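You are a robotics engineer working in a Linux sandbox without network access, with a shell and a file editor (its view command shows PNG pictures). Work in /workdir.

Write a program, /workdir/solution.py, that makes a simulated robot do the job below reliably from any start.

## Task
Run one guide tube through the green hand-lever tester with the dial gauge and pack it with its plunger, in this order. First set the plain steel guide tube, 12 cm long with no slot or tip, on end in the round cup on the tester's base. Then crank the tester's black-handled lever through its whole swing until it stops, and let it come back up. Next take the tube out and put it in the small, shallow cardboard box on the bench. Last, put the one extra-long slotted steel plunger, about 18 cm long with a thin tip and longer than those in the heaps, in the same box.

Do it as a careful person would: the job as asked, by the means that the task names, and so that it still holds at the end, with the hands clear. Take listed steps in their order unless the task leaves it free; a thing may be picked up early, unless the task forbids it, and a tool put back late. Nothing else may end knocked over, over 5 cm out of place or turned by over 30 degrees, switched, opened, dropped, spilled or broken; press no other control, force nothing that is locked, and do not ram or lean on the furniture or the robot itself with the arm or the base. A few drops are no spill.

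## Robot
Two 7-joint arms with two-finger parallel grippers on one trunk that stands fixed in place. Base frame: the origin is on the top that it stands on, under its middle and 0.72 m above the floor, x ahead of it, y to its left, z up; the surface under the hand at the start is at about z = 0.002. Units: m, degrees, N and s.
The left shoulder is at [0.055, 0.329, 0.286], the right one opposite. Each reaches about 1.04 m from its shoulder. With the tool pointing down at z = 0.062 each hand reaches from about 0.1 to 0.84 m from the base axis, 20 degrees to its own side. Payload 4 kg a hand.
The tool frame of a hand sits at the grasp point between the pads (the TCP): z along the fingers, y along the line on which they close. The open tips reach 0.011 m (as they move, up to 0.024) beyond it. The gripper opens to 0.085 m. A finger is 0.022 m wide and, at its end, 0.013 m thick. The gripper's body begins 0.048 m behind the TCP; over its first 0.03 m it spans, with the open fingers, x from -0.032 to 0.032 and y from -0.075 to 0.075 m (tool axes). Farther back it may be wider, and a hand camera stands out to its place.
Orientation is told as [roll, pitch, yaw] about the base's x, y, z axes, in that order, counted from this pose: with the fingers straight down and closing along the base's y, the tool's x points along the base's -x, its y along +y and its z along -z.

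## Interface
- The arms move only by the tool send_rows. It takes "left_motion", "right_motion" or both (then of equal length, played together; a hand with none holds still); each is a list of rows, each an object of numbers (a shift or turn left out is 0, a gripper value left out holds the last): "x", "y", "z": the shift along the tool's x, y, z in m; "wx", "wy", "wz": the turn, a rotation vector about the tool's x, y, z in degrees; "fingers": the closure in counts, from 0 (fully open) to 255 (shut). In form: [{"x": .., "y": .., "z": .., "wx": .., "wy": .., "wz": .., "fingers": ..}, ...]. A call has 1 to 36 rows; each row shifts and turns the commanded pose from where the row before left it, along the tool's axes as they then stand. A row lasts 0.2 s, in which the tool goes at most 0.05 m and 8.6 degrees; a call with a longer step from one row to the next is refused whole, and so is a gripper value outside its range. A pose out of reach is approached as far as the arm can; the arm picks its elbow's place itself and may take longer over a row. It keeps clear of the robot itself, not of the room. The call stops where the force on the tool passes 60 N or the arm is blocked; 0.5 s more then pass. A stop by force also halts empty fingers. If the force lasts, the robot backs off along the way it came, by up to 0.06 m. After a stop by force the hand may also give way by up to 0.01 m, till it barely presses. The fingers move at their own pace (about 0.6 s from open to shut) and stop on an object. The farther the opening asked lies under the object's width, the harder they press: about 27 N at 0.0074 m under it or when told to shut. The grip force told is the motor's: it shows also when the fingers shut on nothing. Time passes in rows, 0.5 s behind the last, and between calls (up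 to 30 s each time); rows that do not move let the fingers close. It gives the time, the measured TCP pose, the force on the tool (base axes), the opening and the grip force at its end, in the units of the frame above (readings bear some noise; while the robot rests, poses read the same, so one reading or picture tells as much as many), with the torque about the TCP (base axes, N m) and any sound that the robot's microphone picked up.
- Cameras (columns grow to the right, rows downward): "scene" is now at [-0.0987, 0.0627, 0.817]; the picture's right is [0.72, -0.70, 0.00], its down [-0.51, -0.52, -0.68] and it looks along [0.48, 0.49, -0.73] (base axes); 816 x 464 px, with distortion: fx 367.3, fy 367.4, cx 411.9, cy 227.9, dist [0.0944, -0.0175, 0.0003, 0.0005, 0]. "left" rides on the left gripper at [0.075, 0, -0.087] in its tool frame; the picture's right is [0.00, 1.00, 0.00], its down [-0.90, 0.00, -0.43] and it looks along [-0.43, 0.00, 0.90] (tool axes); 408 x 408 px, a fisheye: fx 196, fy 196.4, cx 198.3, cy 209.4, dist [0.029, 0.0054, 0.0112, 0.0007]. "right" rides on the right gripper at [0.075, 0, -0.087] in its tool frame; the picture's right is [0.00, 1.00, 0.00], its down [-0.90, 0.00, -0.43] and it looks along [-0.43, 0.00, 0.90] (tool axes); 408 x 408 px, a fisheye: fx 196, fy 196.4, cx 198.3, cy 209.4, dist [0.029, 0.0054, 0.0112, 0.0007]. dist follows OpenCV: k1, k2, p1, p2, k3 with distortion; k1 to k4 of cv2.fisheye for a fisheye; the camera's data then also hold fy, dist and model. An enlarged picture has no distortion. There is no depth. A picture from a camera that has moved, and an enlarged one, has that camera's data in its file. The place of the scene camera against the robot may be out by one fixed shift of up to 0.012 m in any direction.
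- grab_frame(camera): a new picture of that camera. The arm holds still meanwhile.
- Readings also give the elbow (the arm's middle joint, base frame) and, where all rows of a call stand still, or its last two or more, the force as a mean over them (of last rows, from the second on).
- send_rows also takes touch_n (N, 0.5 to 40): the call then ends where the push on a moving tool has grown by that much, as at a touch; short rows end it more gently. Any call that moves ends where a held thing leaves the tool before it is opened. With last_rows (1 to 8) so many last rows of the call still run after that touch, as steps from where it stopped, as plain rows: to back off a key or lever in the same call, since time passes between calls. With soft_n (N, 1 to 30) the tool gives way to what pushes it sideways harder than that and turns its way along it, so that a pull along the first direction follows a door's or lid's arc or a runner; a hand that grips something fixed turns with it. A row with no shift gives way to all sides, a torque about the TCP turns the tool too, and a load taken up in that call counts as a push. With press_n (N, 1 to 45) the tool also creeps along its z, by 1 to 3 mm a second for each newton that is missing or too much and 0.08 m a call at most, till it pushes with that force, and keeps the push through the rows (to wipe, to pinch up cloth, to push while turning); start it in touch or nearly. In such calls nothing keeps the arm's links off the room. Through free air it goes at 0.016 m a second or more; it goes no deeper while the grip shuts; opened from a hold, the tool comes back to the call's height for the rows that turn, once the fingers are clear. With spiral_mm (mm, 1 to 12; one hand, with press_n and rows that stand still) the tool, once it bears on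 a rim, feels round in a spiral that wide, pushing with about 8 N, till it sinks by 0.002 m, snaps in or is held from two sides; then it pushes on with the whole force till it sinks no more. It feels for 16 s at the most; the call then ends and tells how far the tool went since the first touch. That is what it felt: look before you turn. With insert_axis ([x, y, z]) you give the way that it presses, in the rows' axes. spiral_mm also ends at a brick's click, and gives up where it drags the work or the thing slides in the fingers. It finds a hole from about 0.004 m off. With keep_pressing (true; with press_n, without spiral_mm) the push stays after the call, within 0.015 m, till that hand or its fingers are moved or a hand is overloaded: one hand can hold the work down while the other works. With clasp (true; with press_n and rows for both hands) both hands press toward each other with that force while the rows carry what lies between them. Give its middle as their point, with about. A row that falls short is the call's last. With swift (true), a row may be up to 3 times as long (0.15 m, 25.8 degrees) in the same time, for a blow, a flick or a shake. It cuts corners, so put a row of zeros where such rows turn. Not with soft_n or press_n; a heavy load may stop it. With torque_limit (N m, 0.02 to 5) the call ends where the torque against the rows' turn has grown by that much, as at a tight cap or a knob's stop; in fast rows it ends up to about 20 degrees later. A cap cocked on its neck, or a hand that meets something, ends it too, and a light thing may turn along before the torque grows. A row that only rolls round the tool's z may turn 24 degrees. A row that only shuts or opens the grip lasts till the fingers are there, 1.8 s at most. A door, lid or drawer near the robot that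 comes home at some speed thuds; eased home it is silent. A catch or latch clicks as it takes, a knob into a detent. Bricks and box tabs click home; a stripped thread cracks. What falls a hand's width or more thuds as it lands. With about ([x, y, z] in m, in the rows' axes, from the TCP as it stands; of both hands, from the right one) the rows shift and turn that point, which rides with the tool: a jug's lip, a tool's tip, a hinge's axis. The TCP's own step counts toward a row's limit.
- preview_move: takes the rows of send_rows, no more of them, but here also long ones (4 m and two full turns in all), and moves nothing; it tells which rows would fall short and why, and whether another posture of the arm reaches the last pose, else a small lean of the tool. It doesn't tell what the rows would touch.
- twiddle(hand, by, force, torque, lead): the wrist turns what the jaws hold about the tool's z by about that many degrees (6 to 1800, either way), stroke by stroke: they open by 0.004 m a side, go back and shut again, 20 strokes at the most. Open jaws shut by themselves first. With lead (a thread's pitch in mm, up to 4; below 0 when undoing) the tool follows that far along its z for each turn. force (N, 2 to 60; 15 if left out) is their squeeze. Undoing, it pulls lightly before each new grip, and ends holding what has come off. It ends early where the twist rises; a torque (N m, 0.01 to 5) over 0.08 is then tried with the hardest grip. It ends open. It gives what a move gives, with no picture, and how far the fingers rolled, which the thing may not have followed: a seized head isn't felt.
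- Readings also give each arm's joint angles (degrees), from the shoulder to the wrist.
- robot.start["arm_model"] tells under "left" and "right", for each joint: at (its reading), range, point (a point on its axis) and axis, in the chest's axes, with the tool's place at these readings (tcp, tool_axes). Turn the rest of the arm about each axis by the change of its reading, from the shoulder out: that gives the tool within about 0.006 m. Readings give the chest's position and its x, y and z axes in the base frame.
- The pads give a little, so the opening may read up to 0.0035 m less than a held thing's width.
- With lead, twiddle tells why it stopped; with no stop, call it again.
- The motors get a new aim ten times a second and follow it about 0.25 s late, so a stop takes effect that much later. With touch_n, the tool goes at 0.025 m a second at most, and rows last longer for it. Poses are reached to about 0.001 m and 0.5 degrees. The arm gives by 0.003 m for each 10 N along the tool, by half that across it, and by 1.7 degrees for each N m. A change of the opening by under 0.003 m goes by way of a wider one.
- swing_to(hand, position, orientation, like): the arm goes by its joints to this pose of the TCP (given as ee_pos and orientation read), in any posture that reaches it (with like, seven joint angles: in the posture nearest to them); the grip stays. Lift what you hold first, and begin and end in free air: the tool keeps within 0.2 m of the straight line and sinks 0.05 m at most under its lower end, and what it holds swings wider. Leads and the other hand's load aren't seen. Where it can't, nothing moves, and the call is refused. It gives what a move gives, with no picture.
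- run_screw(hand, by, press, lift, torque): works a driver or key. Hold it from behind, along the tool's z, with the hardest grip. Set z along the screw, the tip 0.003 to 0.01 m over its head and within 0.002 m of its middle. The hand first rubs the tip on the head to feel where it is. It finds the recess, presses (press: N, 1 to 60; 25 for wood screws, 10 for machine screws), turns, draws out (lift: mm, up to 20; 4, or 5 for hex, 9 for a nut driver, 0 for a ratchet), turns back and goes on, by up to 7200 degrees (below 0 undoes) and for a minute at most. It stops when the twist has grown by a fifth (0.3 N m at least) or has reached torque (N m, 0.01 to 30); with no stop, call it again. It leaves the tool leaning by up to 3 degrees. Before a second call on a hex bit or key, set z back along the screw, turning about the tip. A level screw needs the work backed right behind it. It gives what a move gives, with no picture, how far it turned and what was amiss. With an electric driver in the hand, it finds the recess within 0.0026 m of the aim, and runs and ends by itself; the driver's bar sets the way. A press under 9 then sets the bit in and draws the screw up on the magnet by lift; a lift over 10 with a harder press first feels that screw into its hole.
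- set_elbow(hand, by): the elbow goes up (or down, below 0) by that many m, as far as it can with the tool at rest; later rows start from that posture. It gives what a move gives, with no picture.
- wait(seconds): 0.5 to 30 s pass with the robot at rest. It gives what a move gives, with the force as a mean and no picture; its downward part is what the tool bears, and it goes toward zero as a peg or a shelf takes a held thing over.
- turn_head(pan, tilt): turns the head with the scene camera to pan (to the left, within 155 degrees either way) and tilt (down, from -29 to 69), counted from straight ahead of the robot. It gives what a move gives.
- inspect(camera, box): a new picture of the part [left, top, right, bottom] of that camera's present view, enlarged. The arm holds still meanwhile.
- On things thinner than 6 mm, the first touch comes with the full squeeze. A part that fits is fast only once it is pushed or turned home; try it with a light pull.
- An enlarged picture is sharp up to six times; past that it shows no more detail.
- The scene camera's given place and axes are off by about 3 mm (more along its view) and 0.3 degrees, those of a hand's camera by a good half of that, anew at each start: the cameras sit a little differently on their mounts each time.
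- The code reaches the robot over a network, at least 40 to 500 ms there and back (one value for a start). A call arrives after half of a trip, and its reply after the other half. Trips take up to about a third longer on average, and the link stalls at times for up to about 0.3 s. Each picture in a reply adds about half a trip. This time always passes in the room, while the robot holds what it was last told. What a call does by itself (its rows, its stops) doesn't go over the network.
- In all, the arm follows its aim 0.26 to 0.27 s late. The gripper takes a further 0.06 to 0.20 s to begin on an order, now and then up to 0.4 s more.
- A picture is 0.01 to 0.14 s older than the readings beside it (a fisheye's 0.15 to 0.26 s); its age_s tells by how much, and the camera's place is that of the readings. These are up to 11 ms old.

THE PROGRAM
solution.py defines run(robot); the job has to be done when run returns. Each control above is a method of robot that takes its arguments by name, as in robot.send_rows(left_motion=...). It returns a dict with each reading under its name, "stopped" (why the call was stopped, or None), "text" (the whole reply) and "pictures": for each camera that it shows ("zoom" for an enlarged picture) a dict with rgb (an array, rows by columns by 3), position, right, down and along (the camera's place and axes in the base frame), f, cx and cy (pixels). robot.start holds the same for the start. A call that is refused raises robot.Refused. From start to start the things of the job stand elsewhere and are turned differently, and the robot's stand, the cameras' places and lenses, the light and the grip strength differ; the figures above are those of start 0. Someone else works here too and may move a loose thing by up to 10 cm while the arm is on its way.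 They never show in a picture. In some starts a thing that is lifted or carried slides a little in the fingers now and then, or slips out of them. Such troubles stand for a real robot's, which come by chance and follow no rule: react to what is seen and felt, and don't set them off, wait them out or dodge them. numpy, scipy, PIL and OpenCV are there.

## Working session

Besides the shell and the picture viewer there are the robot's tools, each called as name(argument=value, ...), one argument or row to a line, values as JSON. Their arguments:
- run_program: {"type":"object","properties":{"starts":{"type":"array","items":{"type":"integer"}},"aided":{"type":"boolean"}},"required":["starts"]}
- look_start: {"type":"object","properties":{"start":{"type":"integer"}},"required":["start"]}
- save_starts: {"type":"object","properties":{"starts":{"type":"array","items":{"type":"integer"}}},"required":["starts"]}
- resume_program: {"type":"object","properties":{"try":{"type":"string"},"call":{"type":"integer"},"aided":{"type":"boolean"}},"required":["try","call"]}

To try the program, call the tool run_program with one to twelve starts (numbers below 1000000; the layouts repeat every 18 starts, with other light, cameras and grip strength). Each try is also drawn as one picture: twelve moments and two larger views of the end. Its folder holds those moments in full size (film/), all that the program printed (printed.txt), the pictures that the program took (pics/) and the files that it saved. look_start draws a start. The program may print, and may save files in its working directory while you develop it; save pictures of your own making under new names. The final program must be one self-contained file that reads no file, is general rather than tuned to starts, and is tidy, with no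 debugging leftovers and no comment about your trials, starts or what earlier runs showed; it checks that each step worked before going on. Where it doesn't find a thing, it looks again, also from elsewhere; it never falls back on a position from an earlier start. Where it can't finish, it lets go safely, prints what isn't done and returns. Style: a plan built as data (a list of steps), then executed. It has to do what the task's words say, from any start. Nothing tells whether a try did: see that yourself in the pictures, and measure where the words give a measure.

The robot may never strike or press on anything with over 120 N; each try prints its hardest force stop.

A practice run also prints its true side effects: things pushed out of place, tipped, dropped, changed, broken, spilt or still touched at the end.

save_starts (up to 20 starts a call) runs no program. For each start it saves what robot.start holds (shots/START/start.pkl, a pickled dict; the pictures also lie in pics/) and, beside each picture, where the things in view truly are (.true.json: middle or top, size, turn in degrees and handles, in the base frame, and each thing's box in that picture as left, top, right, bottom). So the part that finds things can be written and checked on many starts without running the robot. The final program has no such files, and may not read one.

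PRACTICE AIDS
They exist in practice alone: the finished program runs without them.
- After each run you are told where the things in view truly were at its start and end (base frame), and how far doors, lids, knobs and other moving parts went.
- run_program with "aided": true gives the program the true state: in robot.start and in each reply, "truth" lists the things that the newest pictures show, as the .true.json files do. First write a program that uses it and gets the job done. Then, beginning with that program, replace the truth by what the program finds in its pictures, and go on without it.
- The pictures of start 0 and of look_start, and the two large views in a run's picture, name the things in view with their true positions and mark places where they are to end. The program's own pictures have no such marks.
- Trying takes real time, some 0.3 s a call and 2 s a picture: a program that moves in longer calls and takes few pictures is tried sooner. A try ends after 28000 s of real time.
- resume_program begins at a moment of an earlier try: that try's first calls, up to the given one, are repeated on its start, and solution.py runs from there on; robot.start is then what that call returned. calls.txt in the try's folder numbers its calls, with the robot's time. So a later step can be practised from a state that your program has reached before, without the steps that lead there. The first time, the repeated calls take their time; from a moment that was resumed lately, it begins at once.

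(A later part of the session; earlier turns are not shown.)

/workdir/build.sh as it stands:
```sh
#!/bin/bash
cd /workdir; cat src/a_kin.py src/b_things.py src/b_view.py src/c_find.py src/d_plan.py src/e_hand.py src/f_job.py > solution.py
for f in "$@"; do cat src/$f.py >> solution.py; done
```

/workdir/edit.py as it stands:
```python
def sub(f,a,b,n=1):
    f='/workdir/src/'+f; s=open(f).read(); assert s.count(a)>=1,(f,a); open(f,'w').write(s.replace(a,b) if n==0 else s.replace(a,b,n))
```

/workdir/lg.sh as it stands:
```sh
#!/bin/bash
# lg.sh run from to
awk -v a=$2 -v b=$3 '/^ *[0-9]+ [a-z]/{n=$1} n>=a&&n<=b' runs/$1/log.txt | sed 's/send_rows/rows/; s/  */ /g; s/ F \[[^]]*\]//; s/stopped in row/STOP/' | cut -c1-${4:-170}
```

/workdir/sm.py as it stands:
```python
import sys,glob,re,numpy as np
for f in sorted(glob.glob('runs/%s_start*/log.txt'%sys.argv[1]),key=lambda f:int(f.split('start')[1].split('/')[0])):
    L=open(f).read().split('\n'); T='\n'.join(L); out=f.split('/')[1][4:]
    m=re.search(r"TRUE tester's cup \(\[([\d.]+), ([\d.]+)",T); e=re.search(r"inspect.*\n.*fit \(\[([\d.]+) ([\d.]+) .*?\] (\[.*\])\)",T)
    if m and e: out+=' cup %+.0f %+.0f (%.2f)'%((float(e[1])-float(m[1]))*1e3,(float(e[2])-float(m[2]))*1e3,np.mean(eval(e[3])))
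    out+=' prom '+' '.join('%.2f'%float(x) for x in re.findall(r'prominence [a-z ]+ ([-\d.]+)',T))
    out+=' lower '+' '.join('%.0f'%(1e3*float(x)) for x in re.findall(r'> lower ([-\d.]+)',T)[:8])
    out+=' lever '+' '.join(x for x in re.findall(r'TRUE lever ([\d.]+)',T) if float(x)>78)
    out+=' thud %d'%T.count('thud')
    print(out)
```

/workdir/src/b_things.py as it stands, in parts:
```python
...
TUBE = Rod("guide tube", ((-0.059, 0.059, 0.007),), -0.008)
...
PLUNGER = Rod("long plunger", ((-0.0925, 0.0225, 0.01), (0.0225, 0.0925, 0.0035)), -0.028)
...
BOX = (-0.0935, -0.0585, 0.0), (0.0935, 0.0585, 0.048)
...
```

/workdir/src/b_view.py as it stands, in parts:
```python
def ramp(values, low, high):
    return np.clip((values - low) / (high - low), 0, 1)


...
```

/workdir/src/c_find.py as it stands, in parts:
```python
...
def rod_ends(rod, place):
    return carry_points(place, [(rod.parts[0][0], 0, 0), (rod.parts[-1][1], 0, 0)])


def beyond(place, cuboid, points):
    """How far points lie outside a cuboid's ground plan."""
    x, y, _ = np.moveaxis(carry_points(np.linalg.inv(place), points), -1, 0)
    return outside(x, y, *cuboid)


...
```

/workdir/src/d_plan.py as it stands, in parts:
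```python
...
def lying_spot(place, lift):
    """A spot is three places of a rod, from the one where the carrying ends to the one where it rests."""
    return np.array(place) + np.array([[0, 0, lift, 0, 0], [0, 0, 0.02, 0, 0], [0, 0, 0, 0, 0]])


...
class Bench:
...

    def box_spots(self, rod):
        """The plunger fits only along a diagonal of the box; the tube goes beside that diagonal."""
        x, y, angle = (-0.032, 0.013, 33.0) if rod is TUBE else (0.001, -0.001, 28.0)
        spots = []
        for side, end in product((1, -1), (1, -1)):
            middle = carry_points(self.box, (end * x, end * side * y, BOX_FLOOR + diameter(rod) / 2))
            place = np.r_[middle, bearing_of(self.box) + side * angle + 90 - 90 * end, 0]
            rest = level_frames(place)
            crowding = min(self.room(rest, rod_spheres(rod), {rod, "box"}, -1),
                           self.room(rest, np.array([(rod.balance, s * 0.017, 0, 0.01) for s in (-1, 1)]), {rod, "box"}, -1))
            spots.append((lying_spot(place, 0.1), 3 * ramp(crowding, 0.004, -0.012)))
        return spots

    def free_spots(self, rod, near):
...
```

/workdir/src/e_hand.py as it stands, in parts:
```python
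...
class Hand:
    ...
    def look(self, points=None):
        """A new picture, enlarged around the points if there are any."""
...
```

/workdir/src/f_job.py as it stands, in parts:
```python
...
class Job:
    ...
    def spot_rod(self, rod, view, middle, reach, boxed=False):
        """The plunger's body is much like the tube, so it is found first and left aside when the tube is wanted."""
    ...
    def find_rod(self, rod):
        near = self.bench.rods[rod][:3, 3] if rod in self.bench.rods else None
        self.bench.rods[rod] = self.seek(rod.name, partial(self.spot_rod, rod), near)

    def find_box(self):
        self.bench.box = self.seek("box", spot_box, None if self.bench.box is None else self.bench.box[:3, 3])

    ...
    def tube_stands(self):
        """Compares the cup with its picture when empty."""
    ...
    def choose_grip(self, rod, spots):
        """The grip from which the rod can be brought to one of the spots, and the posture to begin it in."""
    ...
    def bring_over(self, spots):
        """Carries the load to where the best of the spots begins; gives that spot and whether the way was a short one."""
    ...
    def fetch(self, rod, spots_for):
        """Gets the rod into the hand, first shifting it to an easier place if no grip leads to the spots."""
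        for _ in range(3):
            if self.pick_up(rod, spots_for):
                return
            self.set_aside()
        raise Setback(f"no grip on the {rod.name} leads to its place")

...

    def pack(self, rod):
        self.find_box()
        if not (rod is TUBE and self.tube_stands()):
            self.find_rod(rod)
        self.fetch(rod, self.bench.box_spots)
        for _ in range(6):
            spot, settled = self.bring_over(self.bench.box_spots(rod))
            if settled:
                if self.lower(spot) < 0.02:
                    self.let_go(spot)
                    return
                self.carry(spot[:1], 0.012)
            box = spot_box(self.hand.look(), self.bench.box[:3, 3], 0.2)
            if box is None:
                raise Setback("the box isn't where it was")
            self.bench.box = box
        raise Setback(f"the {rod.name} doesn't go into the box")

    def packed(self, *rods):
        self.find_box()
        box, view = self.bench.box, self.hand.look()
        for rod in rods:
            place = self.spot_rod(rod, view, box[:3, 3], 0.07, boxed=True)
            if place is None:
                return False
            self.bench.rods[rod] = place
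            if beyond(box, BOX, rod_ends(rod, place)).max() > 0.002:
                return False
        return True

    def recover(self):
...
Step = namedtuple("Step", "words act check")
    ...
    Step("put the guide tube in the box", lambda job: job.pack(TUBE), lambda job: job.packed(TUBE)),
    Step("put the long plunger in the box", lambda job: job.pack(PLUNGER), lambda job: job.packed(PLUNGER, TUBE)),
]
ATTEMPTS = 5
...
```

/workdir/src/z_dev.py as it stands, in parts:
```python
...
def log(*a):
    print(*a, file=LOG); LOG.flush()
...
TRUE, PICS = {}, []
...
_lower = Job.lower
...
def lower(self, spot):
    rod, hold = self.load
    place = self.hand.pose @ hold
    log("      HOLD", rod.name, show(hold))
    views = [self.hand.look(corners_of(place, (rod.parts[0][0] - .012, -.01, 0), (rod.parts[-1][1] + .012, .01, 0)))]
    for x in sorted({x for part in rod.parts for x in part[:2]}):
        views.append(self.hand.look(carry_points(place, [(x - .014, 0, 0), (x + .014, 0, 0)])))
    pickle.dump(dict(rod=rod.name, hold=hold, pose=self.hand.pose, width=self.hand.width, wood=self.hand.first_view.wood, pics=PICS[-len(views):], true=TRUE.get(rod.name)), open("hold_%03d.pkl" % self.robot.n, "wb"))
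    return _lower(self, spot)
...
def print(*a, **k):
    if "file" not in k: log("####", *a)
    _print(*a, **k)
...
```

```bash
cd /workdir && python3 sm.py 012; for s in 8 11 12; do echo == $s; grep -B1 "TRUE lever" runs/012_start$s/log.txt | sed 's/  */ /g' | cut -c1-220; done; ./lg.sh 012_start11 95 115 200
```

```text
start0 cup +2 -1 (0.34) prom 1.00 0.90 1.03 1.00 lower 1 3 13 lever 78.6 79.9 80.0 80.0 thud 1
start2 cup +3 -3 (0.42) prom 1.00 1.05 1.07 1.00 lower 1 4 -0 3 lever 78.6 79.9 80.0 80.0 thud 1
start5 cup +3 +0 (0.41) prom 0.99 0.73 0.84 1.00 lower 0 4 12 lever 78.5 79.7 80.0 80.0 thud 1
start8 cup -0 +1 (0.36) prom 1.00 0.95 1.04 1.00 lower -2 4 13 lever 78.6 80.0 80.0 80.0 thud 1
start9 cup -1 +3 (0.34) prom 1.00 0.84 0.87 1.00 lower 0 4 10 lever 78.1 79.9 80.0 80.0 thud 1
start10 cup +1 +0 (0.41) prom 0.83 0.83 0.95 0.98 lower -0 3 12 lever 78.4 80.0 80.0 thud 1
start11 cup +2 -0 (0.44) prom 1.00 0.92 0.91 1.00 lower 1 4 15 lever 78.3 80.0 80.0 80.0 thud 1
start12 cup +1 +1 (0.38) prom 1.00 0.92 0.98 1.00 lower -2 4 14 lever 78.2 79.5 80.0 80.0 thud 1
== 8
 45 send_rows t137.0 [0.4347, 0.6314, 0.3867] [-97.4, 22.4, -158.4] w 0.0235 F [1.1, -4.9, 3.5] q [-147 -69 -104 93 36 63 -42] {'heard': 'thud'}
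 TRUE lever 77.3 []
 46 send_rows t139.4 [0.436, 0.6314, 0.3828] [-97.8, 21.2, -158.5] w 0.0235 F [1.5, -3.6, 3.1] q [-147 -70 -104 93 36 63 -42] 
 TRUE lever 78.6 []
 47 send_rows t141.9 [0.4371, 0.6312, 0.3786] [-98.3, 19.9, -158.7] w 0.0235 F [2.9, -2.6, 4.4] q [-148 -70 -105 93 37 63 -41] 
 TRUE lever 80.0 []
 48 send_rows t144.4 [0.437, 0.6313, 0.3786] [-98.5, 19.5, -158.8] w 0.0235 F [-0.9, -5.1, 11.3] q [-148 -70 -105 93 37 63 -41] 
 TRUE lever 80.0 []
 49 send_rows t146.9 [0.4368, 0.6314, 0.3785] [-99.2, 18.6, -159.0] w 0.0243 F [0.6, -2.2, 21.3] q [-148 -71 -105 93 38 62 -41] 
 TRUE lever 80.0 []
 50 send_rows t152.6 [0.2606, 0.6317, 0.5076] [2.6, 69.6, -72.2] w 0.0236 F [-0.8, -0.9, -3.5] q [-117 -40 -62 109 26 50 -69] 
 TRUE lever 4.7 []
== 11
 45 send_rows t142.0 [0.2486, 0.6304, 0.5069] [14.0, 67.9, -62.3] w 0.0233 F [-1.7, -1.8, 0.5] q [-112 -39 -56 111 25 47 -70] 
 TRUE lever 0.7 []
 46 send_rows t148.1 [0.4341, 0.6304, 0.387] [-97.7, 22.5, -159.3] w 0.0233 F [-5.5, 0.9, 1.3] q [-146 -69 -103 94 36 62 -42] {'heard': 'thud'}
 TRUE lever 77.1 []
 47 send_rows t151.0 [0.4352, 0.6304, 0.3833] [-98.3, 21.4, -159.5] w 0.0233 F [-4.6, 1.1, 0.6] q [-147 -69 -105 94 38 62 -43] 
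 TRUE lever 78.3 []
 48 send_rows t153.7 [0.4368, 0.6304, 0.3783] [-98.9, 19.8, -159.7] w 0.0233 F [-6.3, 2.5, 0.1] q [-147 -70 -105 94 38 62 -42] 
 TRUE lever 80.0 []
 49 send_rows t156.4 [0.4369, 0.6304, 0.3783] [-99.2, 19.4, -159.7] w 0.0233 F [-7.6, 1.1, 8.6] q [-147 -70 -105 94 38 62 -42] 
 TRUE lever 80.0 []
 50 send_rows t159.1 [0.4368, 0.6305, 0.3782] [-99.6, 18.6, -160.0] w 0.024 F [-8.9, -1.6, 16.0] q [-147 -71 -105 94 39 62 -42] 
 TRUE lever 80.0 []
 51 send_rows t165.1 [0.2641, 0.6304, 0.5082] [1.0, 70.0, -74.5] w 0.0235 F [-1.8, -2.4, 1.8] q [-116 -40 -62 109 27 49 -69] 
 TRUE lever 5.7 []
 52 send_rows t167.8 [0.2501, 0.6305, 0.5074] [12.7, 68.3, -63.7] w 0.0235 F [-2.3, -3.0, 2.9] q [-112 -39 -57 111 26 48 -70] 
 TRUE lever 1.2 []
== 12
 45 send_rows t142.4 [0.2476, 0.6309, 0.5067] [14.2, 68.1, -61.9] w 0.0236 F [-1.4, -0.7, 0.6] q [-113 -40 -56 111 25 47 -70] 
 TRUE lever 0.4 [0.0003]
 46 send_rows t148.4 [0.4337, 0.6308, 0.3876] [-97.6, 22.6, -159.0] w 0.0236 F [-4.9, 0.3, -0.8] q [-147 -69 -104 94 37 62 -43] {'heard': 'thud'}
 TRUE lever 76.9 [0.0557]
 47 send_rows t151.1 [0.435, 0.6309, 0.3837] [-98.2, 21.3, -159.1] w 0.0236 F [-8.9, -2.5, 1.0] q [-147 -70 -104 94 37 62 -42] 
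 TRUE lever 78.2 [0.0567]
 48 send_rows t153.8 [0.4361, 0.6309, 0.3798] [-98.6, 20.1, -159.4] w 0.0236 F [-7.4, -1.8, -0.6] q [-147 -70 -104 94 37 62 -42] 
 TRUE lever 79.5 [0.0576]
 49 send_rows t156.5 [0.4366, 0.6309, 0.3783] [-98.9, 19.3, -159.6] w 0.0236 F [-6.3, -3.5, 5.4] q [-147 -70 -104 94 38 62 -42] 
 TRUE lever 80.0 [0.058]
 50 send_rows t159.2 [0.4365, 0.631, 0.3783] [-99.4, 18.9, -159.5] w 0.0236 F [-7.5, -4.4, 14.9] q [-147 -71 -104 94 38 62 -41] 
 TRUE lever 80.0 [0.058]
 51 send_rows t165.2 [0.2634, 0.6309, 0.5081] [1.0, 70.2, -74.0] w 0.0236 F [-1.6, 4.0, -1.5] q [-117 -40 -62 109 27 50 -69] 
 TRUE lever 5.6 [0.004]
 52 send_rows t167.9 [0.2501, 0.6309, 0.5072] [12.1, 68.6, -63.6] w 0.0236 F [-1.3, 1.7, -2.4] q [-113 -39 -58 111 26 48 -70] 
 TRUE lever 1.3 [0.001]
 95 grab_frame pic 21
 > search ([0.1805 0.2932 0.0000 b90.0 p0.0] 0.494) 3.7s
 > fit ([0.1791 0.2915 0.0100 b89.1 p0.0] [0.401, 0.269, 0.014, 0.483, 0.039, 0.337, 0.195, 0.283, 0.293, 0.337, 0.348, 0.408]) 0.1s
 > spot_rod long plunger [0.1791 0.2915 0.0100 b89.1 p0.0] 3.8s
 96 rows t286.4 [0.1804, 0.2516, 0.0971] [-0.4, 40.1, -90.7] w 0.0403 q [ 34 43 -46 132 -142 -67 -23] 
 97 rows t290.4 [0.1782, 0.2493, 0.0467] [0.5, 40.0, -90.6] w 0.0403 q [ 39 51 -40 133 -135 -60 -31] 
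 98 rows t293.5 [0.1782, 0.2489, 0.0267] [0.0, 39.7, -91.0] w 0.0403 q [ 40 55 -39 133 -131 -58 -33] 
 99 rows t295.1 [0.1782, 0.249, 0.0268] [0.0, 39.7, -91.0] w 0.0205 q [ 40 55 -39 133 -131 -58 -33] 
 TRUE long plunger ([0.179, 0.293, 0.01], -1.0, 90) in tool [0.0231 0. 0.041 ]
100 rows t298.0 [0.1787, 0.2494, 0.0961] [0.0, 40.3, -90.9] w 0.0205 q [ 35 44 -46 132 -142 -67 -24] 
 TRUE long plunger ([0.179, 0.293, 0.08], 53.0, 89) in tool [ 0.0228 -0.0004 0.0405]
101 rows t307.0 [0.5901, 0.3503, 0.1311] [0.0, 39.8, -157.5] w 0.0205 q [-23 40 -46 122 -73 -47 56] 
 TRUE long plunger ([0.63, 0.367, 0.114], -58.0, 90) in tool [ 0.0223 -0.0002 0.0408]
 > bring_over ([[0.629, 0.366, 0.114, 382.034, 0.0], [0.629, 0.366, 0.034, 382.034, 0.0], [0.629, 0.366, 0.014, 382.034, 0.0]] False) 1.7s
102 grab_frame pic 22
 TRUE long plunger ([0.63, 0.367, 0.114], -55.0, 90) in tool [ 0.0223 -0.0002 0.0408]
 > search ([0.6380 0.3667 0.0000 b168.0 p0.0] 0.36699393) 0.3s
 > fit ([0.6283 0.3658 0.0000 b174.0 p0.0] [-0.0, 0.627, 0.124, 0.71]) 0.1s
103 rows t311.7 [0.59, 0.3497, 0.1302] [-0.2, 40.2, -158.2] w 0.0205 q [-23 40 -46 123 -72 -47 55] 
 TRUE long plunger ([0.631, 0.366, 0.114], 1.0, 90) in tool [0.0232 0.0002 0.0409]
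 > bring_over ([[0.629, 0.365, 0.114, 382.019, 0.0], [0.629, 0.365, 0.034, 382.019, 0.0], [0.629, 0.365, 0.014, 382.019, 0.0]] True) 1.8s
 HOLD long plunger [0.0214 0.0000 0.0399 b0.0 p40.0]
104 inspect pic 23
105 inspect pic 24
106 inspect pic 25
107 inspect pic 26
108 rows t319.4 [0.5903, 0.3476, 0.0457] [0.1, 40.2, -158.0] w 0.0205 q [-20 54 -42 124 -56 -56 42] STOP 21 (left hand): the force on the tool changed by as muc 
 TRUE long plunger ([0.631, 0.364, 0.029], -21.0, 90) in tool [ 0.0227 -0. 0.0411]
 > lower 0.015 0.0s
109 rows t321.3 [0.5903, 0.3476, 0.0457] [0.1, 40.2, -158.0] w 0.0275 q [-20 54 -42 124 -56 -56 42] 
 TRUE guide tube ([0.596, 0.354, 0.011], -129.0, 90) in tool [-0.0165 -0.0039 0.0315]
 TRUE pack box ([0.629, 0.364, 0.004], -5.0, None) in tool [ 0.0052 -0.0008 0.059 ]
 TRUE long plunger ([0.632, 0.364, 0.022], -128.0, 100) in tool [0.0189 0.0003 0.047 ]
110 rows t324.6 [0.5914, 0.349, 0.1313] [0.1, 40.2, -158.0] w 0.0275 q [-23 40 -46 123 -72 -47 55] 
111 swing_to t330.3 [0.5849, 0.3662, 0.2152] [-0.1, 17.2, 179.8] w 0.0275 q [-4 23 1 98 -3 42 7] 
112 rows t332.2 [0.5849, 0.3657, 0.2145] [-0.2, 17.1, 179.8] w 0.0851 q [-4 23 1 98 -3 42 7] 
113 grab_frame pic 27
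 > search ([0.6333 0.3658 0.0000 b174.0 p0.0] 0.5361094) 0.3s
 > fit ([0.6279 0.3651 0.0000 b174.5 p0.0] [0.578, 0.719, 0.046, 0.688]) 0.0s
114 grab_frame pic 28
 > search ([0.6279 0.3651 0.0000 b20.0 p0.0] 0.524) 3.0s
 > fit ([0.6250 0.3634 0.0140 b21.2 p0.0] [0.456, 0.004, 0.301, 0.389, 0.256, 0.216, 0.331, 0.302, 0.529, 0.556, 0.441, 0.433]) 0.1s
 > spot_rod long plunger [0.6250 0.3634 0.0140 b21.2 p0.0] 3.0s
 > search ([0.6279 0.3651 0.0000 b20.0 p0.0] 0.524) 3.5s
 > fit ([0.6250 0.3634 0.0140 b21.2 p0.0] [0.456, 0.004, 0.301, 0.389, 0.256, 0.216, 0.331, 0.302, 0.529, 0.556, 0.441, 0.433]) 0.1s
 > search ([0.5859 0.3651 0.0000 b140.0 p0.0] 0.324) 0.9s
 > fit ([0.5944 0.3548 0.0110 b142.0 p0.0] [0.306, 0.319, 0.292, 0.348, 0.04, 0.126, 0.216, 0.549]) 0.1s
 > spot_rod guide tube [0.5944 0.3548 0.0110 b142.0 p0.0] 4.5s
 > packed long plunger guide tube True 8.0s
#### Done: put the long plunger in the box
```

View /workdir/runs/012_start11/film.png

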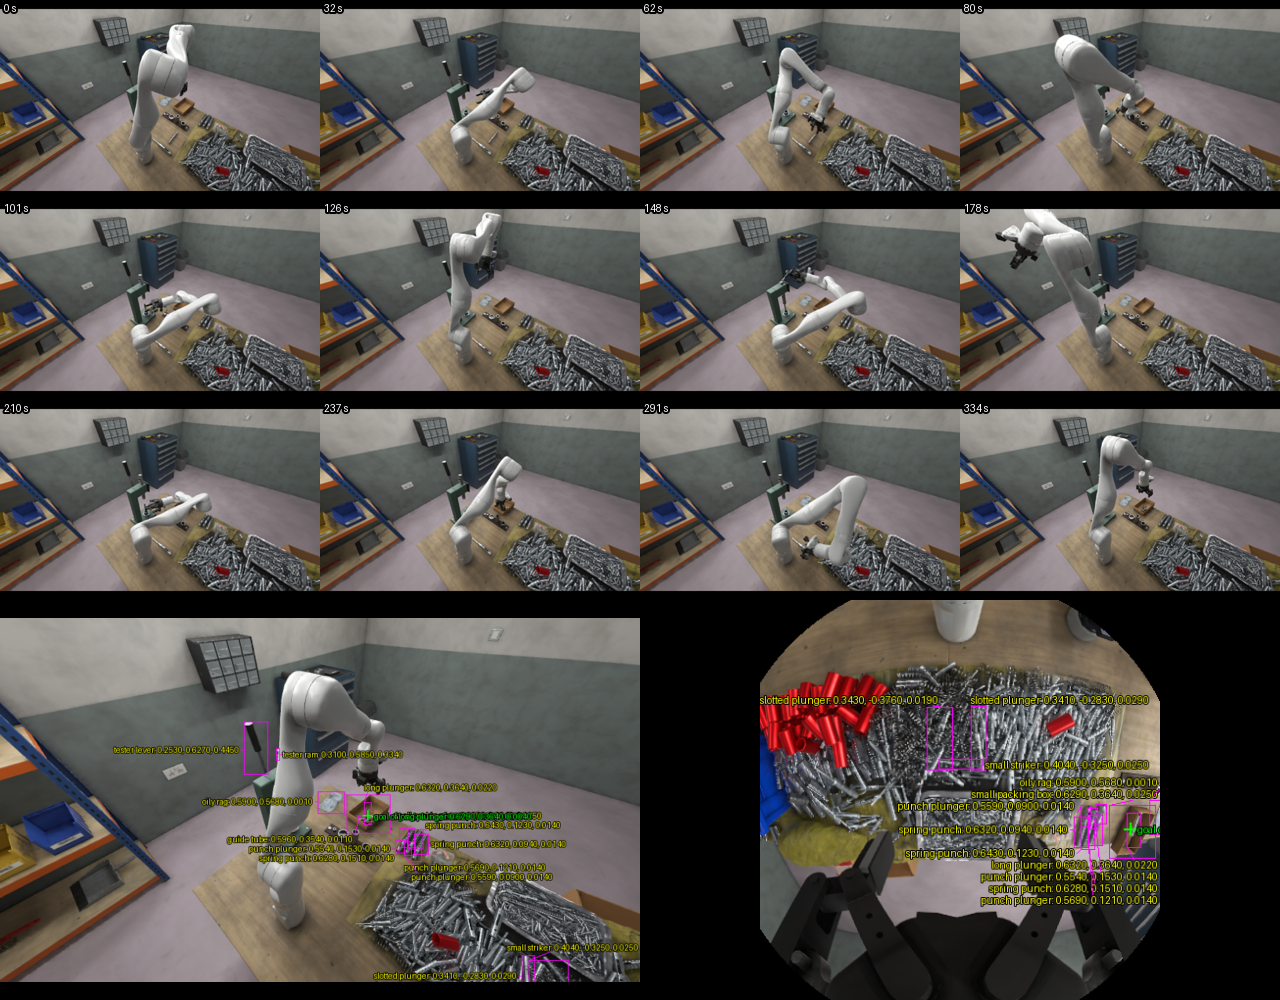

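```bash
cd /workdir && cat fake.py && python3 - <<'E'
from edit import sub
sub('d_plan.py','''    def box_spots(self, rod):
        """The plunger fits only along a diagonal of the box; the tube goes beside that diagonal."""''','''    def box_spots(self, rod, diagonals=(1, -1)):
        """The least crowded spots in the box. The plunger fits only along a diagonal; the tube goes beside that."""''')
sub('d_plan.py','''for side, end in product((1, -1), (1, -1)):''','''for side, end in product(diagonals, (1, -1)):''')
sub('d_plan.py','''            spots.append((lying_spot(place, 0.1), 3 * ramp(crowding, 0.004, -0.012)))
        return spots''','''            spots.append((lying_spot(place, 0.1), 3 * ramp(crowding, 0.004, -0.012)))
        least = min(cost for _, cost in spots)
        return [(spot, cost) for spot, cost in spots if cost < least + 1.5]''')
sub('f_job.py','''    def pack(self, rod):
        self.find_box()
        if not (rod is TUBE and self.tube_stands()):
            self.find_rod(rod)
        self.fetch(rod, self.bench.box_spots)
        for _ in range(6):
            spot, settled = self.bring_over(self.bench.box_spots(rod))
''','''    def diagonals_for(self, rod):
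        """The tube is laid along a diagonal of the box that the plunger can be brought to."""
        easy = [side for side in (1, -1) if rod is TUBE and PLUNGER in self.bench.rods
                and self.choose_grip(PLUNGER, self.bench.box_spots(PLUNGER, [side]))]
        return easy or (1, -1)

    def pack(self, rod):
        self.find_box()
        if not (rod is TUBE and self.tube_stands()):
            self.find_rod(rod)
        spots_for = partial(self.bench.box_spots, diagonals=self.diagonals_for(rod))
        self.fetch(rod, spots_for)
        for _ in range(6):
            spot, settled = self.bring_over(spots_for(rod))
''')
sub('f_job.py','''    def packed(self, *rods):
        self.find_box()
        box, view = self.bench.box, self.hand.look()
        for rod in rods:
            place = self.spot_rod(rod, view, box[:3, 3], 0.07, boxed=True)
            if place is None:
                return False
            self.bench.rods[rod] = place
            if beyond(box, BOX, rod_ends(rod, place)).max() > 0.002:
                return False
        return True
''','''    def packed(self, rod):
        self.find_box()
        place = self.spot_rod(rod, self.hand.look(), self.bench.box[:3, 3], 0.07, boxed=True)
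        if place is None:
            return False
        self.bench.rods[rod] = place
        return beyond(self.bench.box, BOX, rod_ends(rod, place)).max() < 0.002
''')
sub('f_job.py','''lambda job: job.packed(PLUNGER, TUBE)),
''','''lambda job: job.packed(PLUNGER)),
    Step("see that the guide tube is still in the box", lambda job: job.packed(TUBE) or job.pack(TUBE),
         lambda job: job.packed(TUBE)),
''')
E
./build.sh; (python3 fake.py q 0 1 2 3 4 5 6 7 8 > /tmp/fa.txt 2>&1 & python3 fake.py q 9 10 11 12 13 14 15 16 17 > /tmp/fb.txt 2>&1; wait); cat /tmp/fa.txt /tmp/fb.txt | grep -v "look \[\|cup bearing\|grip guide" | cut -c1-140
```

```text
# offline stand-in: kinematics only, perception replaced by truth
from dev import *
class Fake:
    class Refused(Exception): pass
    def __init__(s,n):
        s.start=pickle.load(open('shots/%d/start.pkl'%n,'rb')); s.arm=Arm(s.start,'left'); s.q=np.radians(s.start['left_joint angles']); s.w=.085; s.thing=0; s.t=0; s.minm=99
    def read(s):
        T=s.arm.forward(s.q[None])[0][0]
        return {'left_ee_pos':T[:3,3],'left_orientation':Rotation.from_matrix(T[:3,:3]@FINGERS_DOWN).as_euler('xyz',degrees=True),'left_joint angles':np.degrees(s.q),'left_grip_width':s.w,"stopped":None,"left_ft_force":[0,0,0]}
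    def swing_to(s,like,**k):
        d=np.abs(np.radians(like)-s.q).max(); s.t+=np.degrees(d)/20+.5; s.q=np.radians(like); r=s.read()
        if s.verbose: print('   swing',np.round(like),r['left_ee_pos'].round(3),r['left_orientation'].round())
        return r
    def send_rows(s,left_motion,**k):
        T=s.arm.forward(s.q[None])[0][0]; P=[]
        for r in left_motion:
            if 'fingers' in r: s.w=max(s.thing if s.w>s.thing else 0,.085*(1-r['fingers']/255))
            T=T@frame([r.get(a,0) for a in 'xyz'],Rotation.from_rotvec([r.get('w'+a,0) for a in 'xyz'],degrees=True).as_matrix()); P.append(T)
        W,ok=s.arm.track(s.q[None],np.array(P)[None]); s.q=W[0,-1]; s.t+=.2*len(P)+.5; r=s.read(); m=s.arm.margin(W).min(); s.minm=min(s.minm,m)
        if s.verbose and len(P)>1: print('   rows',len(P),np.degrees(s.q).round(),r['left_ee_pos'].round(3),r['left_orientation'].round(),'margin %.0f'%m)
        return r
def setup(n,verbose=False):
    R=Fake(n); R.verbose=verbose; job=Job(R); T=truth_of(n); b=job.bench; cup=np.array(T["tester's cup"]['top'])*[1,1,0]
    b.tester=frame(cup); b.strip=frame(cup+[.123,-.2465,0],turn(UP,90)); b.box=frame(np.array(T['pack box']['top'])*[1,1,0],turn(UP,T['pack box']['yaw']))
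    b.rods={TUBE:level_frames([*T['guide tube']['centre'],0,0]),PLUNGER:level_frames([*T['long plunger']['centre'],90,0])}
    b.note_bare(job.hand.first_view)
    job.hand.look=lambda *a: job.hand.first_view
    job.spot_rod=lambda rod,*a,**k: b.rods[rod]
    job.handle_is_up=lambda: True
    globals().update(spot_box=lambda *a: b.box, fit=lambda v,f,o,g,*a:(g,np.ones(4)), changes=lambda *a:0, prominence=lambda *a:1)
    import dev; dev.spot_box=spot_box; dev.fit=fit; dev.changes=changes; dev.prominence=prominence
    cg=job.choose_grip
    def choose(rod,spots):
        R.thing=diameter(rod); t=time.time(); r=cg(rod,spots)
        print('  grip',rod.name,r and ('tilt %.0f back %d'%(np.degrees(np.arcsin(abs(r[0][2,0]))),r[0][0,0]<0),r[1][-1].round(3).tolist(),np.degrees(r[2]).round().tolist()),'%.1fs'%(time.time()-t))
        return r
    job.choose_grip=choose
    return R,job
if __name__=='__main__':
    for n in map(int,sys.argv[2:]):
        R,job=setup(n,sys.argv[1]=='v'); t0=time.time(); print('start',n)
        try:
            job.look_down(job.bench.tester[:3,3],.28); print("  look",(job.hand.pose@[*CAMERA,1])[:3]-job.bench.tester[:3,3]); job.choose_cup_side(); print('  cup bearing',job.cup_bearing,np.degrees(job.cup_posture).round())
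            job.stand_tube(); job.tube_stands(); R.thing=.024; job.crank(); job.pack(TUBE); job.packed(TUBE); job.pack(PLUNGER); job.packed(TUBE)
        except Setback as e: print('  SETBACK',e)
        print('  robot time %.0f cpu %.0f margin %.0f'%(R.t,time.time()-t0,R.minm),[place_of(np.linalg.inv(job.bench.box)@p).round(3).tolist() for p in job.bench.rods.values()])
start 0
  grip long plunger ('tilt 30 back 0', [0.18, 0.243, 0.01, 90.0, 0.0], [30.0, 39.0, -51.0, 131.0, -142.0, -63.0, -22.0]) 0.4s
  grip long plunger ('tilt 20 back 0', [0.18, 0.243, 0.01, 90.0, 0.0], [34.0, 25.0, -36.0, 138.0, -150.0, -46.0, -6.0]) 0.3s
  grip long plunger ('tilt 30 back 0', [0.18, 0.243, 0.01, 90.0, 0.0], [30.0, 39.0, -51.0, 131.0, -142.0, -63.0, -22.0]) 0.6s
  robot time 220 cpu 17 margin 21 [[-0.032, 0.013, 0.003, 33.0, 0.0], [-0.001, 0.001, 0.006, -152.0, -0.0]]
start 1
  grip long plunger None 0.4s
  grip long plunger ('tilt 40 back 0', [0.23, 0.343, 0.01, 90.0, 0.0], [73.0, 34.0, 27.0, 137.0, 17.0, 43.0, -152.0]) 0.4s
  grip long plunger ('tilt 40 back 0', [0.23, 0.343, 0.01, 90.0, 0.0], [53.0, 32.0, 0.0, 137.0, -149.0, -49.0, 9.0]) 0.6s
  robot time 229 cpu 16 margin 15 [[-0.032, -0.013, 0.003, -33.0, 0.0], [-0.001, -0.001, 0.006, 152.0, -0.0]]
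start 2
  grip long plunger None 0.1s
  grip long plunger None 0.1s
  grip long plunger None 0.2s
  grip long plunger ('tilt 40 back 0', [0.18, 0.343, 0.01, 90.0, 0.0], [20.0, 52.0, -63.0, 140.0, -134.0, -73.0, -38.0]) 0.3s
  grip long plunger ('tilt 10 back 1', [0.33, 0.36, 0.002, 90.0, -0.0], [-12.0, 20.0, 0.0, 135.0, -21.0, 28.0, 122.0]) 1.6s
  robot time 257 cpu 23 margin 12 [[0.032, 0.013, 0.003, 147.0, 0.0], [0.001, -0.001, 0.006, 28.0, -0.0]]
start 3
  grip long plunger ('tilt 40 back 0', [0.18, 0.293, 0.01, 90.0, 0.0], [33.0, 43.0, -47.0, 132.0, -142.0, -67.0, -24.0]) 0.3s
  grip long plunger ('tilt 30 back 0', [0.18, 0.293, 0.01, 90.0, 0.0], [16.0, 47.0, -69.0, 138.0, 46.0, 70.0, 144.0]) 0.3s
  grip long plunger ('tilt 30 back 0', [0.18, 0.293, 0.01, 90.0, 0.0], [16.0, 47.0, -69.0, 138.0, 46.0, 70.0, 144.0]) 0.5s
  robot time 232 cpu 20 margin 13 [[-0.032, -0.013, 0.003, -33.0, 0.0], [0.001, 0.001, 0.006, -28.0, 0.0]]
start 4
  grip long plunger ('tilt 20 back 0', [0.23, 0.243, 0.01, 90.0, 0.0], [80.0, 24.0, 35.0, 135.0, 0.0, 39.0, -136.0]) 0.4s
  grip long plunger ('tilt 20 back 0', [0.23, 0.243, 0.01, 90.0, 0.0], [80.0, 24.0, 35.0, 135.0, 0.0, 39.0, -136.0]) 0.4s
  grip long plunger ('tilt 20 back 0', [0.23, 0.243, 0.01, 90.0, 0.0], [12.0, 35.0, -57.0, 133.0, -136.0, -57.0, -13.0]) 0.8s
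  robot time 218 cpu 14 margin 22 [[-0.032, -0.013, 0.003, -33.0, -0.0], [-0.001, -0.001, 0.006, 152.0, 0.0]]
start 5
  grip long plunger ('tilt 30 back 0', [0.23, 0.293, 0.01, 90.0, 0.0], [77.0, 28.0, 31.0, 136.0, 9.0, 42.0, -144.0]) 0.4s
  grip long plunger ('tilt 30 back 0', [0.23, 0.293, 0.01, 90.0, 0.0], [8.0, 48.0, -68.0, 134.0, 50.0, 75.0, 154.0]) 0.4s
  grip long plunger ('tilt 30 back 0', [0.23, 0.293, 0.01, 90.0, 0.0], [30.0, 30.0, -30.0, 134.0, -143.0, -54.0, -2.0]) 0.6s
  robot time 217 cpu 11 margin 18 [[-0.032, -0.013, 0.003, -33.0, -0.0], [0.001, -0.001, 0.006, 28.0, 0.0]]
start 6
  grip long plunger ('tilt 30 back 0', [0.18, 0.293, 0.01, 90.0, 0.0], [38.0, 29.0, -32.0, 139.0, -148.0, -51.0, -8.0]) 0.3s
  grip long plunger ('tilt 40 back 0', [0.18, 0.293, 0.01, 90.0, 0.0], [33.0, 43.0, -47.0, 132.0, -142.0, -67.0, -24.0]) 0.3s
  grip long plunger ('tilt 40 back 0', [0.18, 0.293, 0.01, 90.0, 0.0], [33.0, 43.0, -47.0, 132.0, -142.0, -67.0, -24.0]) 0.4s
  robot time 235 cpu 15 margin 21 [[0.032, -0.013, 0.003, -147.0, 0.0], [0.001, 0.001, 0.006, -28.0, 0.0]]
start 7
  grip long plunger ('tilt 20 back 0', [0.23, 0.243, 0.01, 90.0, 0.0], [80.0, 24.0, 35.0, 135.0, 0.0, 39.0, -136.0]) 0.4s
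  grip long plunger ('tilt 20 back 0', [0.23, 0.243, 0.01, 90.0, 0.0], [80.0, 24.0, 35.0, 135.0, 0.0, 39.0, -136.0]) 0.4s
  grip long plunger ('tilt 20 back 0', [0.23, 0.243, 0.01, 90.0, 0.0], [27.0, 26.0, -34.0, 133.0, -147.0, -48.0, 2.0]) 0.7s
  robot time 214 cpu 11 margin 16 [[-0.032, 0.013, 0.003, 33.0, -0.0], [-0.001, -0.001, 0.006, 152.0, 0.0]]
start 8
  grip long plunger None 0.3s
  grip long plunger None 0.4s
  grip long plunger None 0.4s
  grip long plunger ('tilt 40 back 0', [0.18, 0.293, 0.01, 90.0, 0.0], [33.0, 43.0, -47.0, 132.0, -142.0, -67.0, -24.0]) 0.6s
  grip long plunger ('tilt 0 back 1', [0.33, 0.3, 0.002, 90.0, 0.0], [12.0, 20.0, -0.0, 135.0, -0.0, 25.0, 78.0]) 1.3s
  robot time 260 cpu 24 margin 20 [[-0.032, -0.013, 0.003, -33.0, 0.0], [-0.001, 0.001, 0.006, -152.0, 0.0]]
start 9
  grip long plunger ('tilt 20 back 0', [0.23, 0.243, 0.01, 90.0, 0.0], [80.0, 24.0, 35.0, 135.0, 0.0, 39.0, -136.0]) 0.4s
  grip long plunger ('tilt 20 back 0', [0.23, 0.243, 0.01, 90.0, 0.0], [80.0, 24.0, 35.0, 135.0, 0.0, 39.0, -136.0]) 0.4s
  grip long plunger ('tilt 20 back 0', [0.23, 0.243, 0.01, 90.0, 0.0], [12.0, 35.0, -57.0, 133.0, -136.0, -57.0, -13.0]) 0.8s
  robot time 214 cpu 16 margin 22 [[-0.032, -0.013, 0.003, -33.0, 0.0], [-0.001, -0.001, 0.006, 152.0, -0.0]]
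start 10
  grip long plunger ('tilt 20 back 0', [0.23, 0.243, 0.01, 90.0, 0.0], [80.0, 24.0, 35.0, 135.0, 0.0, 39.0, -136.0]) 0.4s
  grip long plunger ('tilt 20 back 0', [0.23, 0.243, 0.01, 90.0, 0.0], [80.0, 24.0, 35.0, 135.0, 0.0, 39.0, -136.0]) 0.3s
  grip long plunger ('tilt 20 back 0', [0.23, 0.243, 0.01, 90.0, 0.0], [80.0, 24.0, 35.0, 135.0, 0.0, 39.0, -136.0]) 0.7s
  robot time 207 cpu 12 margin 16 [[-0.032, 0.013, 0.003, 33.0, 0.0], [0.001, -0.001, 0.006, 28.0, -0.0]]
start 11
  grip long plunger ('tilt 40 back 0', [0.18, 0.293, 0.01, 90.0, 0.0], [33.0, 43.0, -47.0, 132.0, -142.0, -67.0, -24.0]) 0.3s
  grip long plunger None 0.3s
  grip long plunger ('tilt 40 back 0', [0.18, 0.293, 0.01, 90.0, 0.0], [33.0, 43.0, -47.0, 132.0, -142.0, -67.0, -24.0]) 0.5s
  robot time 232 cpu 15 margin 23 [[-0.032, 0.013, 0.003, 33.0, 0.0], [0.001, -0.001, 0.006, 28.0, 0.0]]
start 12
  grip long plunger ('tilt 40 back 0', [0.18, 0.293, 0.01, 90.0, 0.0], [86.0, 35.0, 27.0, 134.0, 6.0, 50.0, -154.0]) 0.2s
  grip long plunger ('tilt 40 back 0', [0.18, 0.293, 0.01, 90.0, 0.0], [33.0, 43.0, -47.0, 132.0, -142.0, -67.0, -24.0]) 0.2s
  grip long plunger ('tilt 40 back 0', [0.18, 0.293, 0.01, 90.0, 0.0], [33.0, 43.0, -47.0, 132.0, -142.0, -67.0, -24.0]) 0.4s
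  robot time 232 cpu 18 margin 21 [[0.032, -0.013, 0.003, -147.0, 0.0], [0.001, 0.001, 0.006, -28.0, -0.0]]
start 13
  grip long plunger ('tilt 30 back 0', [0.23, 0.293, 0.01, 90.0, 0.0], [77.0, 28.0, 31.0, 136.0, 9.0, 42.0, -144.0]) 0.4s
  grip long plunger None 0.3s
  grip long plunger ('tilt 30 back 0', [0.23, 0.293, 0.01, 90.0, 0.0], [16.0, 38.0, -53.0, 134.0, -135.0, -64.0, -15.0]) 0.5s
  robot time 214 cpu 9 margin 18 [[-0.032, 0.013, 0.003, 33.0, 0.0], [-0.001, 0.001, 0.006, -152.0, -0.0]]
start 14
  grip long plunger ('tilt 40 back 0', [0.18, 0.343, 0.01, 90.0, 0.0], [20.0, 52.0, -63.0, 140.0, -134.0, -73.0, -38.0]) 0.1s
  grip long plunger ('tilt 40 back 0', [0.18, 0.343, 0.01, 90.0, 0.0], [28.0, 42.0, -48.0, 140.0, -138.0, -63.0, -27.0]) 0.1s
  grip long plunger ('tilt 40 back 0', [0.18, 0.343, 0.01, 90.0, 0.0], [42.0, 35.0, -27.0, 141.0, -145.0, -54.0, -12.0]) 0.2s
  robot time 225 cpu 16 margin 9 [[0.032, -0.013, 0.003, -147.0, 0.0], [0.001, 0.001, 0.006, -28.0, 0.0]]
start 15
  grip long plunger ('tilt 30 back 0', [0.23, 0.293, 0.01, 90.0, 0.0], [77.0, 28.0, 31.0, 136.0, 9.0, 42.0, -144.0]) 0.4s
  grip long plunger ('tilt 30 back 0', [0.23, 0.293, 0.01, 90.0, 0.0], [77.0, 28.0, 31.0, 136.0, 9.0, 42.0, -144.0]) 0.4s
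  grip long plunger ('tilt 30 back 0', [0.23, 0.293, 0.01, 90.0, 0.0], [30.0, 30.0, -30.0, 134.0, -143.0, -54.0, -2.0]) 0.7s
  robot time 213 cpu 16 margin 24 [[0.032, 0.013, 0.003, 147.0, -0.0], [0.001, -0.001, 0.006, 28.0, -0.0]]
start 16
  grip long plunger ('tilt 40 back 0', [0.18, 0.293, 0.01, 90.0, 0.0], [34.0, 44.0, -47.0, 132.0, -142.0, -67.0, -24.0]) 0.3s
  grip long plunger ('tilt 30 back 0', [0.18, 0.293, 0.01, 90.0, 0.0], [16.0, 47.0, -69.0, 138.0, 46.0, 70.0, 144.0]) 0.3s
  grip long plunger ('tilt 30 back 0', [0.18, 0.293, 0.01, 90.0, 0.0], [16.0, 47.0, -69.0, 138.0, 46.0, 70.0, 144.0]) 0.4s
  robot time 237 cpu 20 margin 13 [[0.032, 0.013, 0.003, 147.0, 0.0], [-0.001, -0.001, 0.006, 152.0, -0.0]]
start 17
  grip long plunger ('tilt 40 back 0', [0.18, 0.293, 0.01, 90.0, 0.0], [86.0, 35.0, 27.0, 134.0, 6.0, 50.0, -154.0]) 0.3s
  grip long plunger ('tilt 40 back 0', [0.18, 0.293, 0.01, 90.0, 0.0], [33.0, 43.0, -47.0, 132.0, -142.0, -67.0, -24.0]) 0.3s
  grip long plunger ('tilt 40 back 0', [0.18, 0.293, 0.01, 90.0, 0.0], [33.0, 43.0, -47.0, 132.0, -142.0, -67.0, -24.0]) 0.5s
  robot time 235 cpu 18 margin 21 [[0.032, 0.013, 0.003, 147.0, -0.0], [0.001, 0.001, 0.006, -28.0, 0.0]]
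```

```bash
cd /workdir && python3 - <<'E'
from edit import sub
sub('z_dev.py','''    views = [self.hand.look(''','''    if spot[-1, 4] > -80:
        return _lower(self, spot)
    views = [self.hand.look(''')
E
cat > slide.py <<'E'
# slides of the held rod, per carry
import sys,glob,re,numpy as np
for f in sorted(glob.glob('runs/%s_start*/log.txt'%sys.argv[1]),key=lambda f:int(f.split('start')[1].split('/')[0])):
    out=[]; w=.085; cur=None; last={}; n=0
    for l in open(f):
        m=re.match(r'\s*(\d+) \w+ .* w ([\d.]+) F',l)
        if m:
            n=int(m[1]); w=float(m[2])
            if cur and not (.011<w<.022):
                P=np.array(cur[1]); d=(P-P[0])*1e3; k=np.abs(d).max(1).argmax()
                out.append('%s@%d d%s tilt%s'%(cur[0][-4:],cur[3],d[k].round().astype(int).tolist(),cur[2][-3:])); cur=None
        m=re.match(r"\s+TRUE ([a-z' ]+) (\(.*\)) in tool \[(.*)\]",l)
        if m:
            key=eval(m[2]); p=np.array(m[3].split(),float)
            if m[1] in last and np.linalg.norm(np.array(key[0])-last[m[1]])>.015 and not (.011<w<.0285): out.append('MOVED %s@%d %s->%s'%(m[1],n,last[m[1]].tolist(),key[0]))
            last[m[1]]=np.array(key[0])
            if (m[1]=='guide tube' and .011<w<.0165 or m[1]=='long plunger' and .0165<w<.022) and np.linalg.norm(p)<.09:
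                if not cur: cur=(m[1],[],[],n)
                cur[1].append(p); cur[2].append(key[2])
        if l.startswith('####') and 'Done' not in l: out.append(l.strip()[:150])
    print(f.split('/')[1][4:],' | '.join(out))
E
python3 slide.py 012; ./build.sh z_dev
```

```text
start0 tube@20 d[1, 1, 0] tilt[178, 178, 178] | tube@65 d[0, -1, -1] tilt[90, 90, 90] | nger@94 d[0, 0, -1] tilt[90, 90, 90]
start2 tube@18 d[0, -1, 1] tilt[180, 179, 180] | tube@67 d[0, 0, -1] tilt[90, 90, 90] | nger@96 d[-1, -1, 0] tilt[90, 90, 90] | nger@115 d[1, 1, 3] tilt[91, 90, 90]
start5 tube@20 d[0, 0, -1] tilt[179, 179, 179] | tube@62 d[0, -1, 0] tilt[90, 90, 90] | nger@91 d[0, -1, 0] tilt[90, 90, 90]
start8 tube@20 d[0, 1, 0] tilt[180, 180, 180] | tube@68 d[0, 0, 1] tilt[90, 90, 90] | nger@97 d[1, 0, 0] tilt[90, 90, 90]
start9 tube@22 d[1, 1, 1] tilt[180, 180, 180] | tube@65 d[0, 1, 0] tilt[90, 90, 90] | nger@95 d[-2, 0, 4] tilt[90, 91, 91]
start10 tube@20 d[-1, 1, 0] tilt[180, 180, 180] | tube@61 d[0, 0, 1] tilt[90, 90, 90] | nger@89 d[-1, 0, 0] tilt[90, 90, 90]
start11 tube@21 d[0, 0, 1] tilt[179, 179, 178] | tube@71 d[1, 0, 1] tilt[91, 91, 91] | nger@99 d[-1, 0, 0] tilt[90, 90, 90]
start12 tube@20 d[0, -1, 0] tilt[179, 179, 179] | tube@70 d[1, 1, 1] tilt[90, 90, 90] | nger@99 d[-4, 1, 6] tilt[93, 93, 93]
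```

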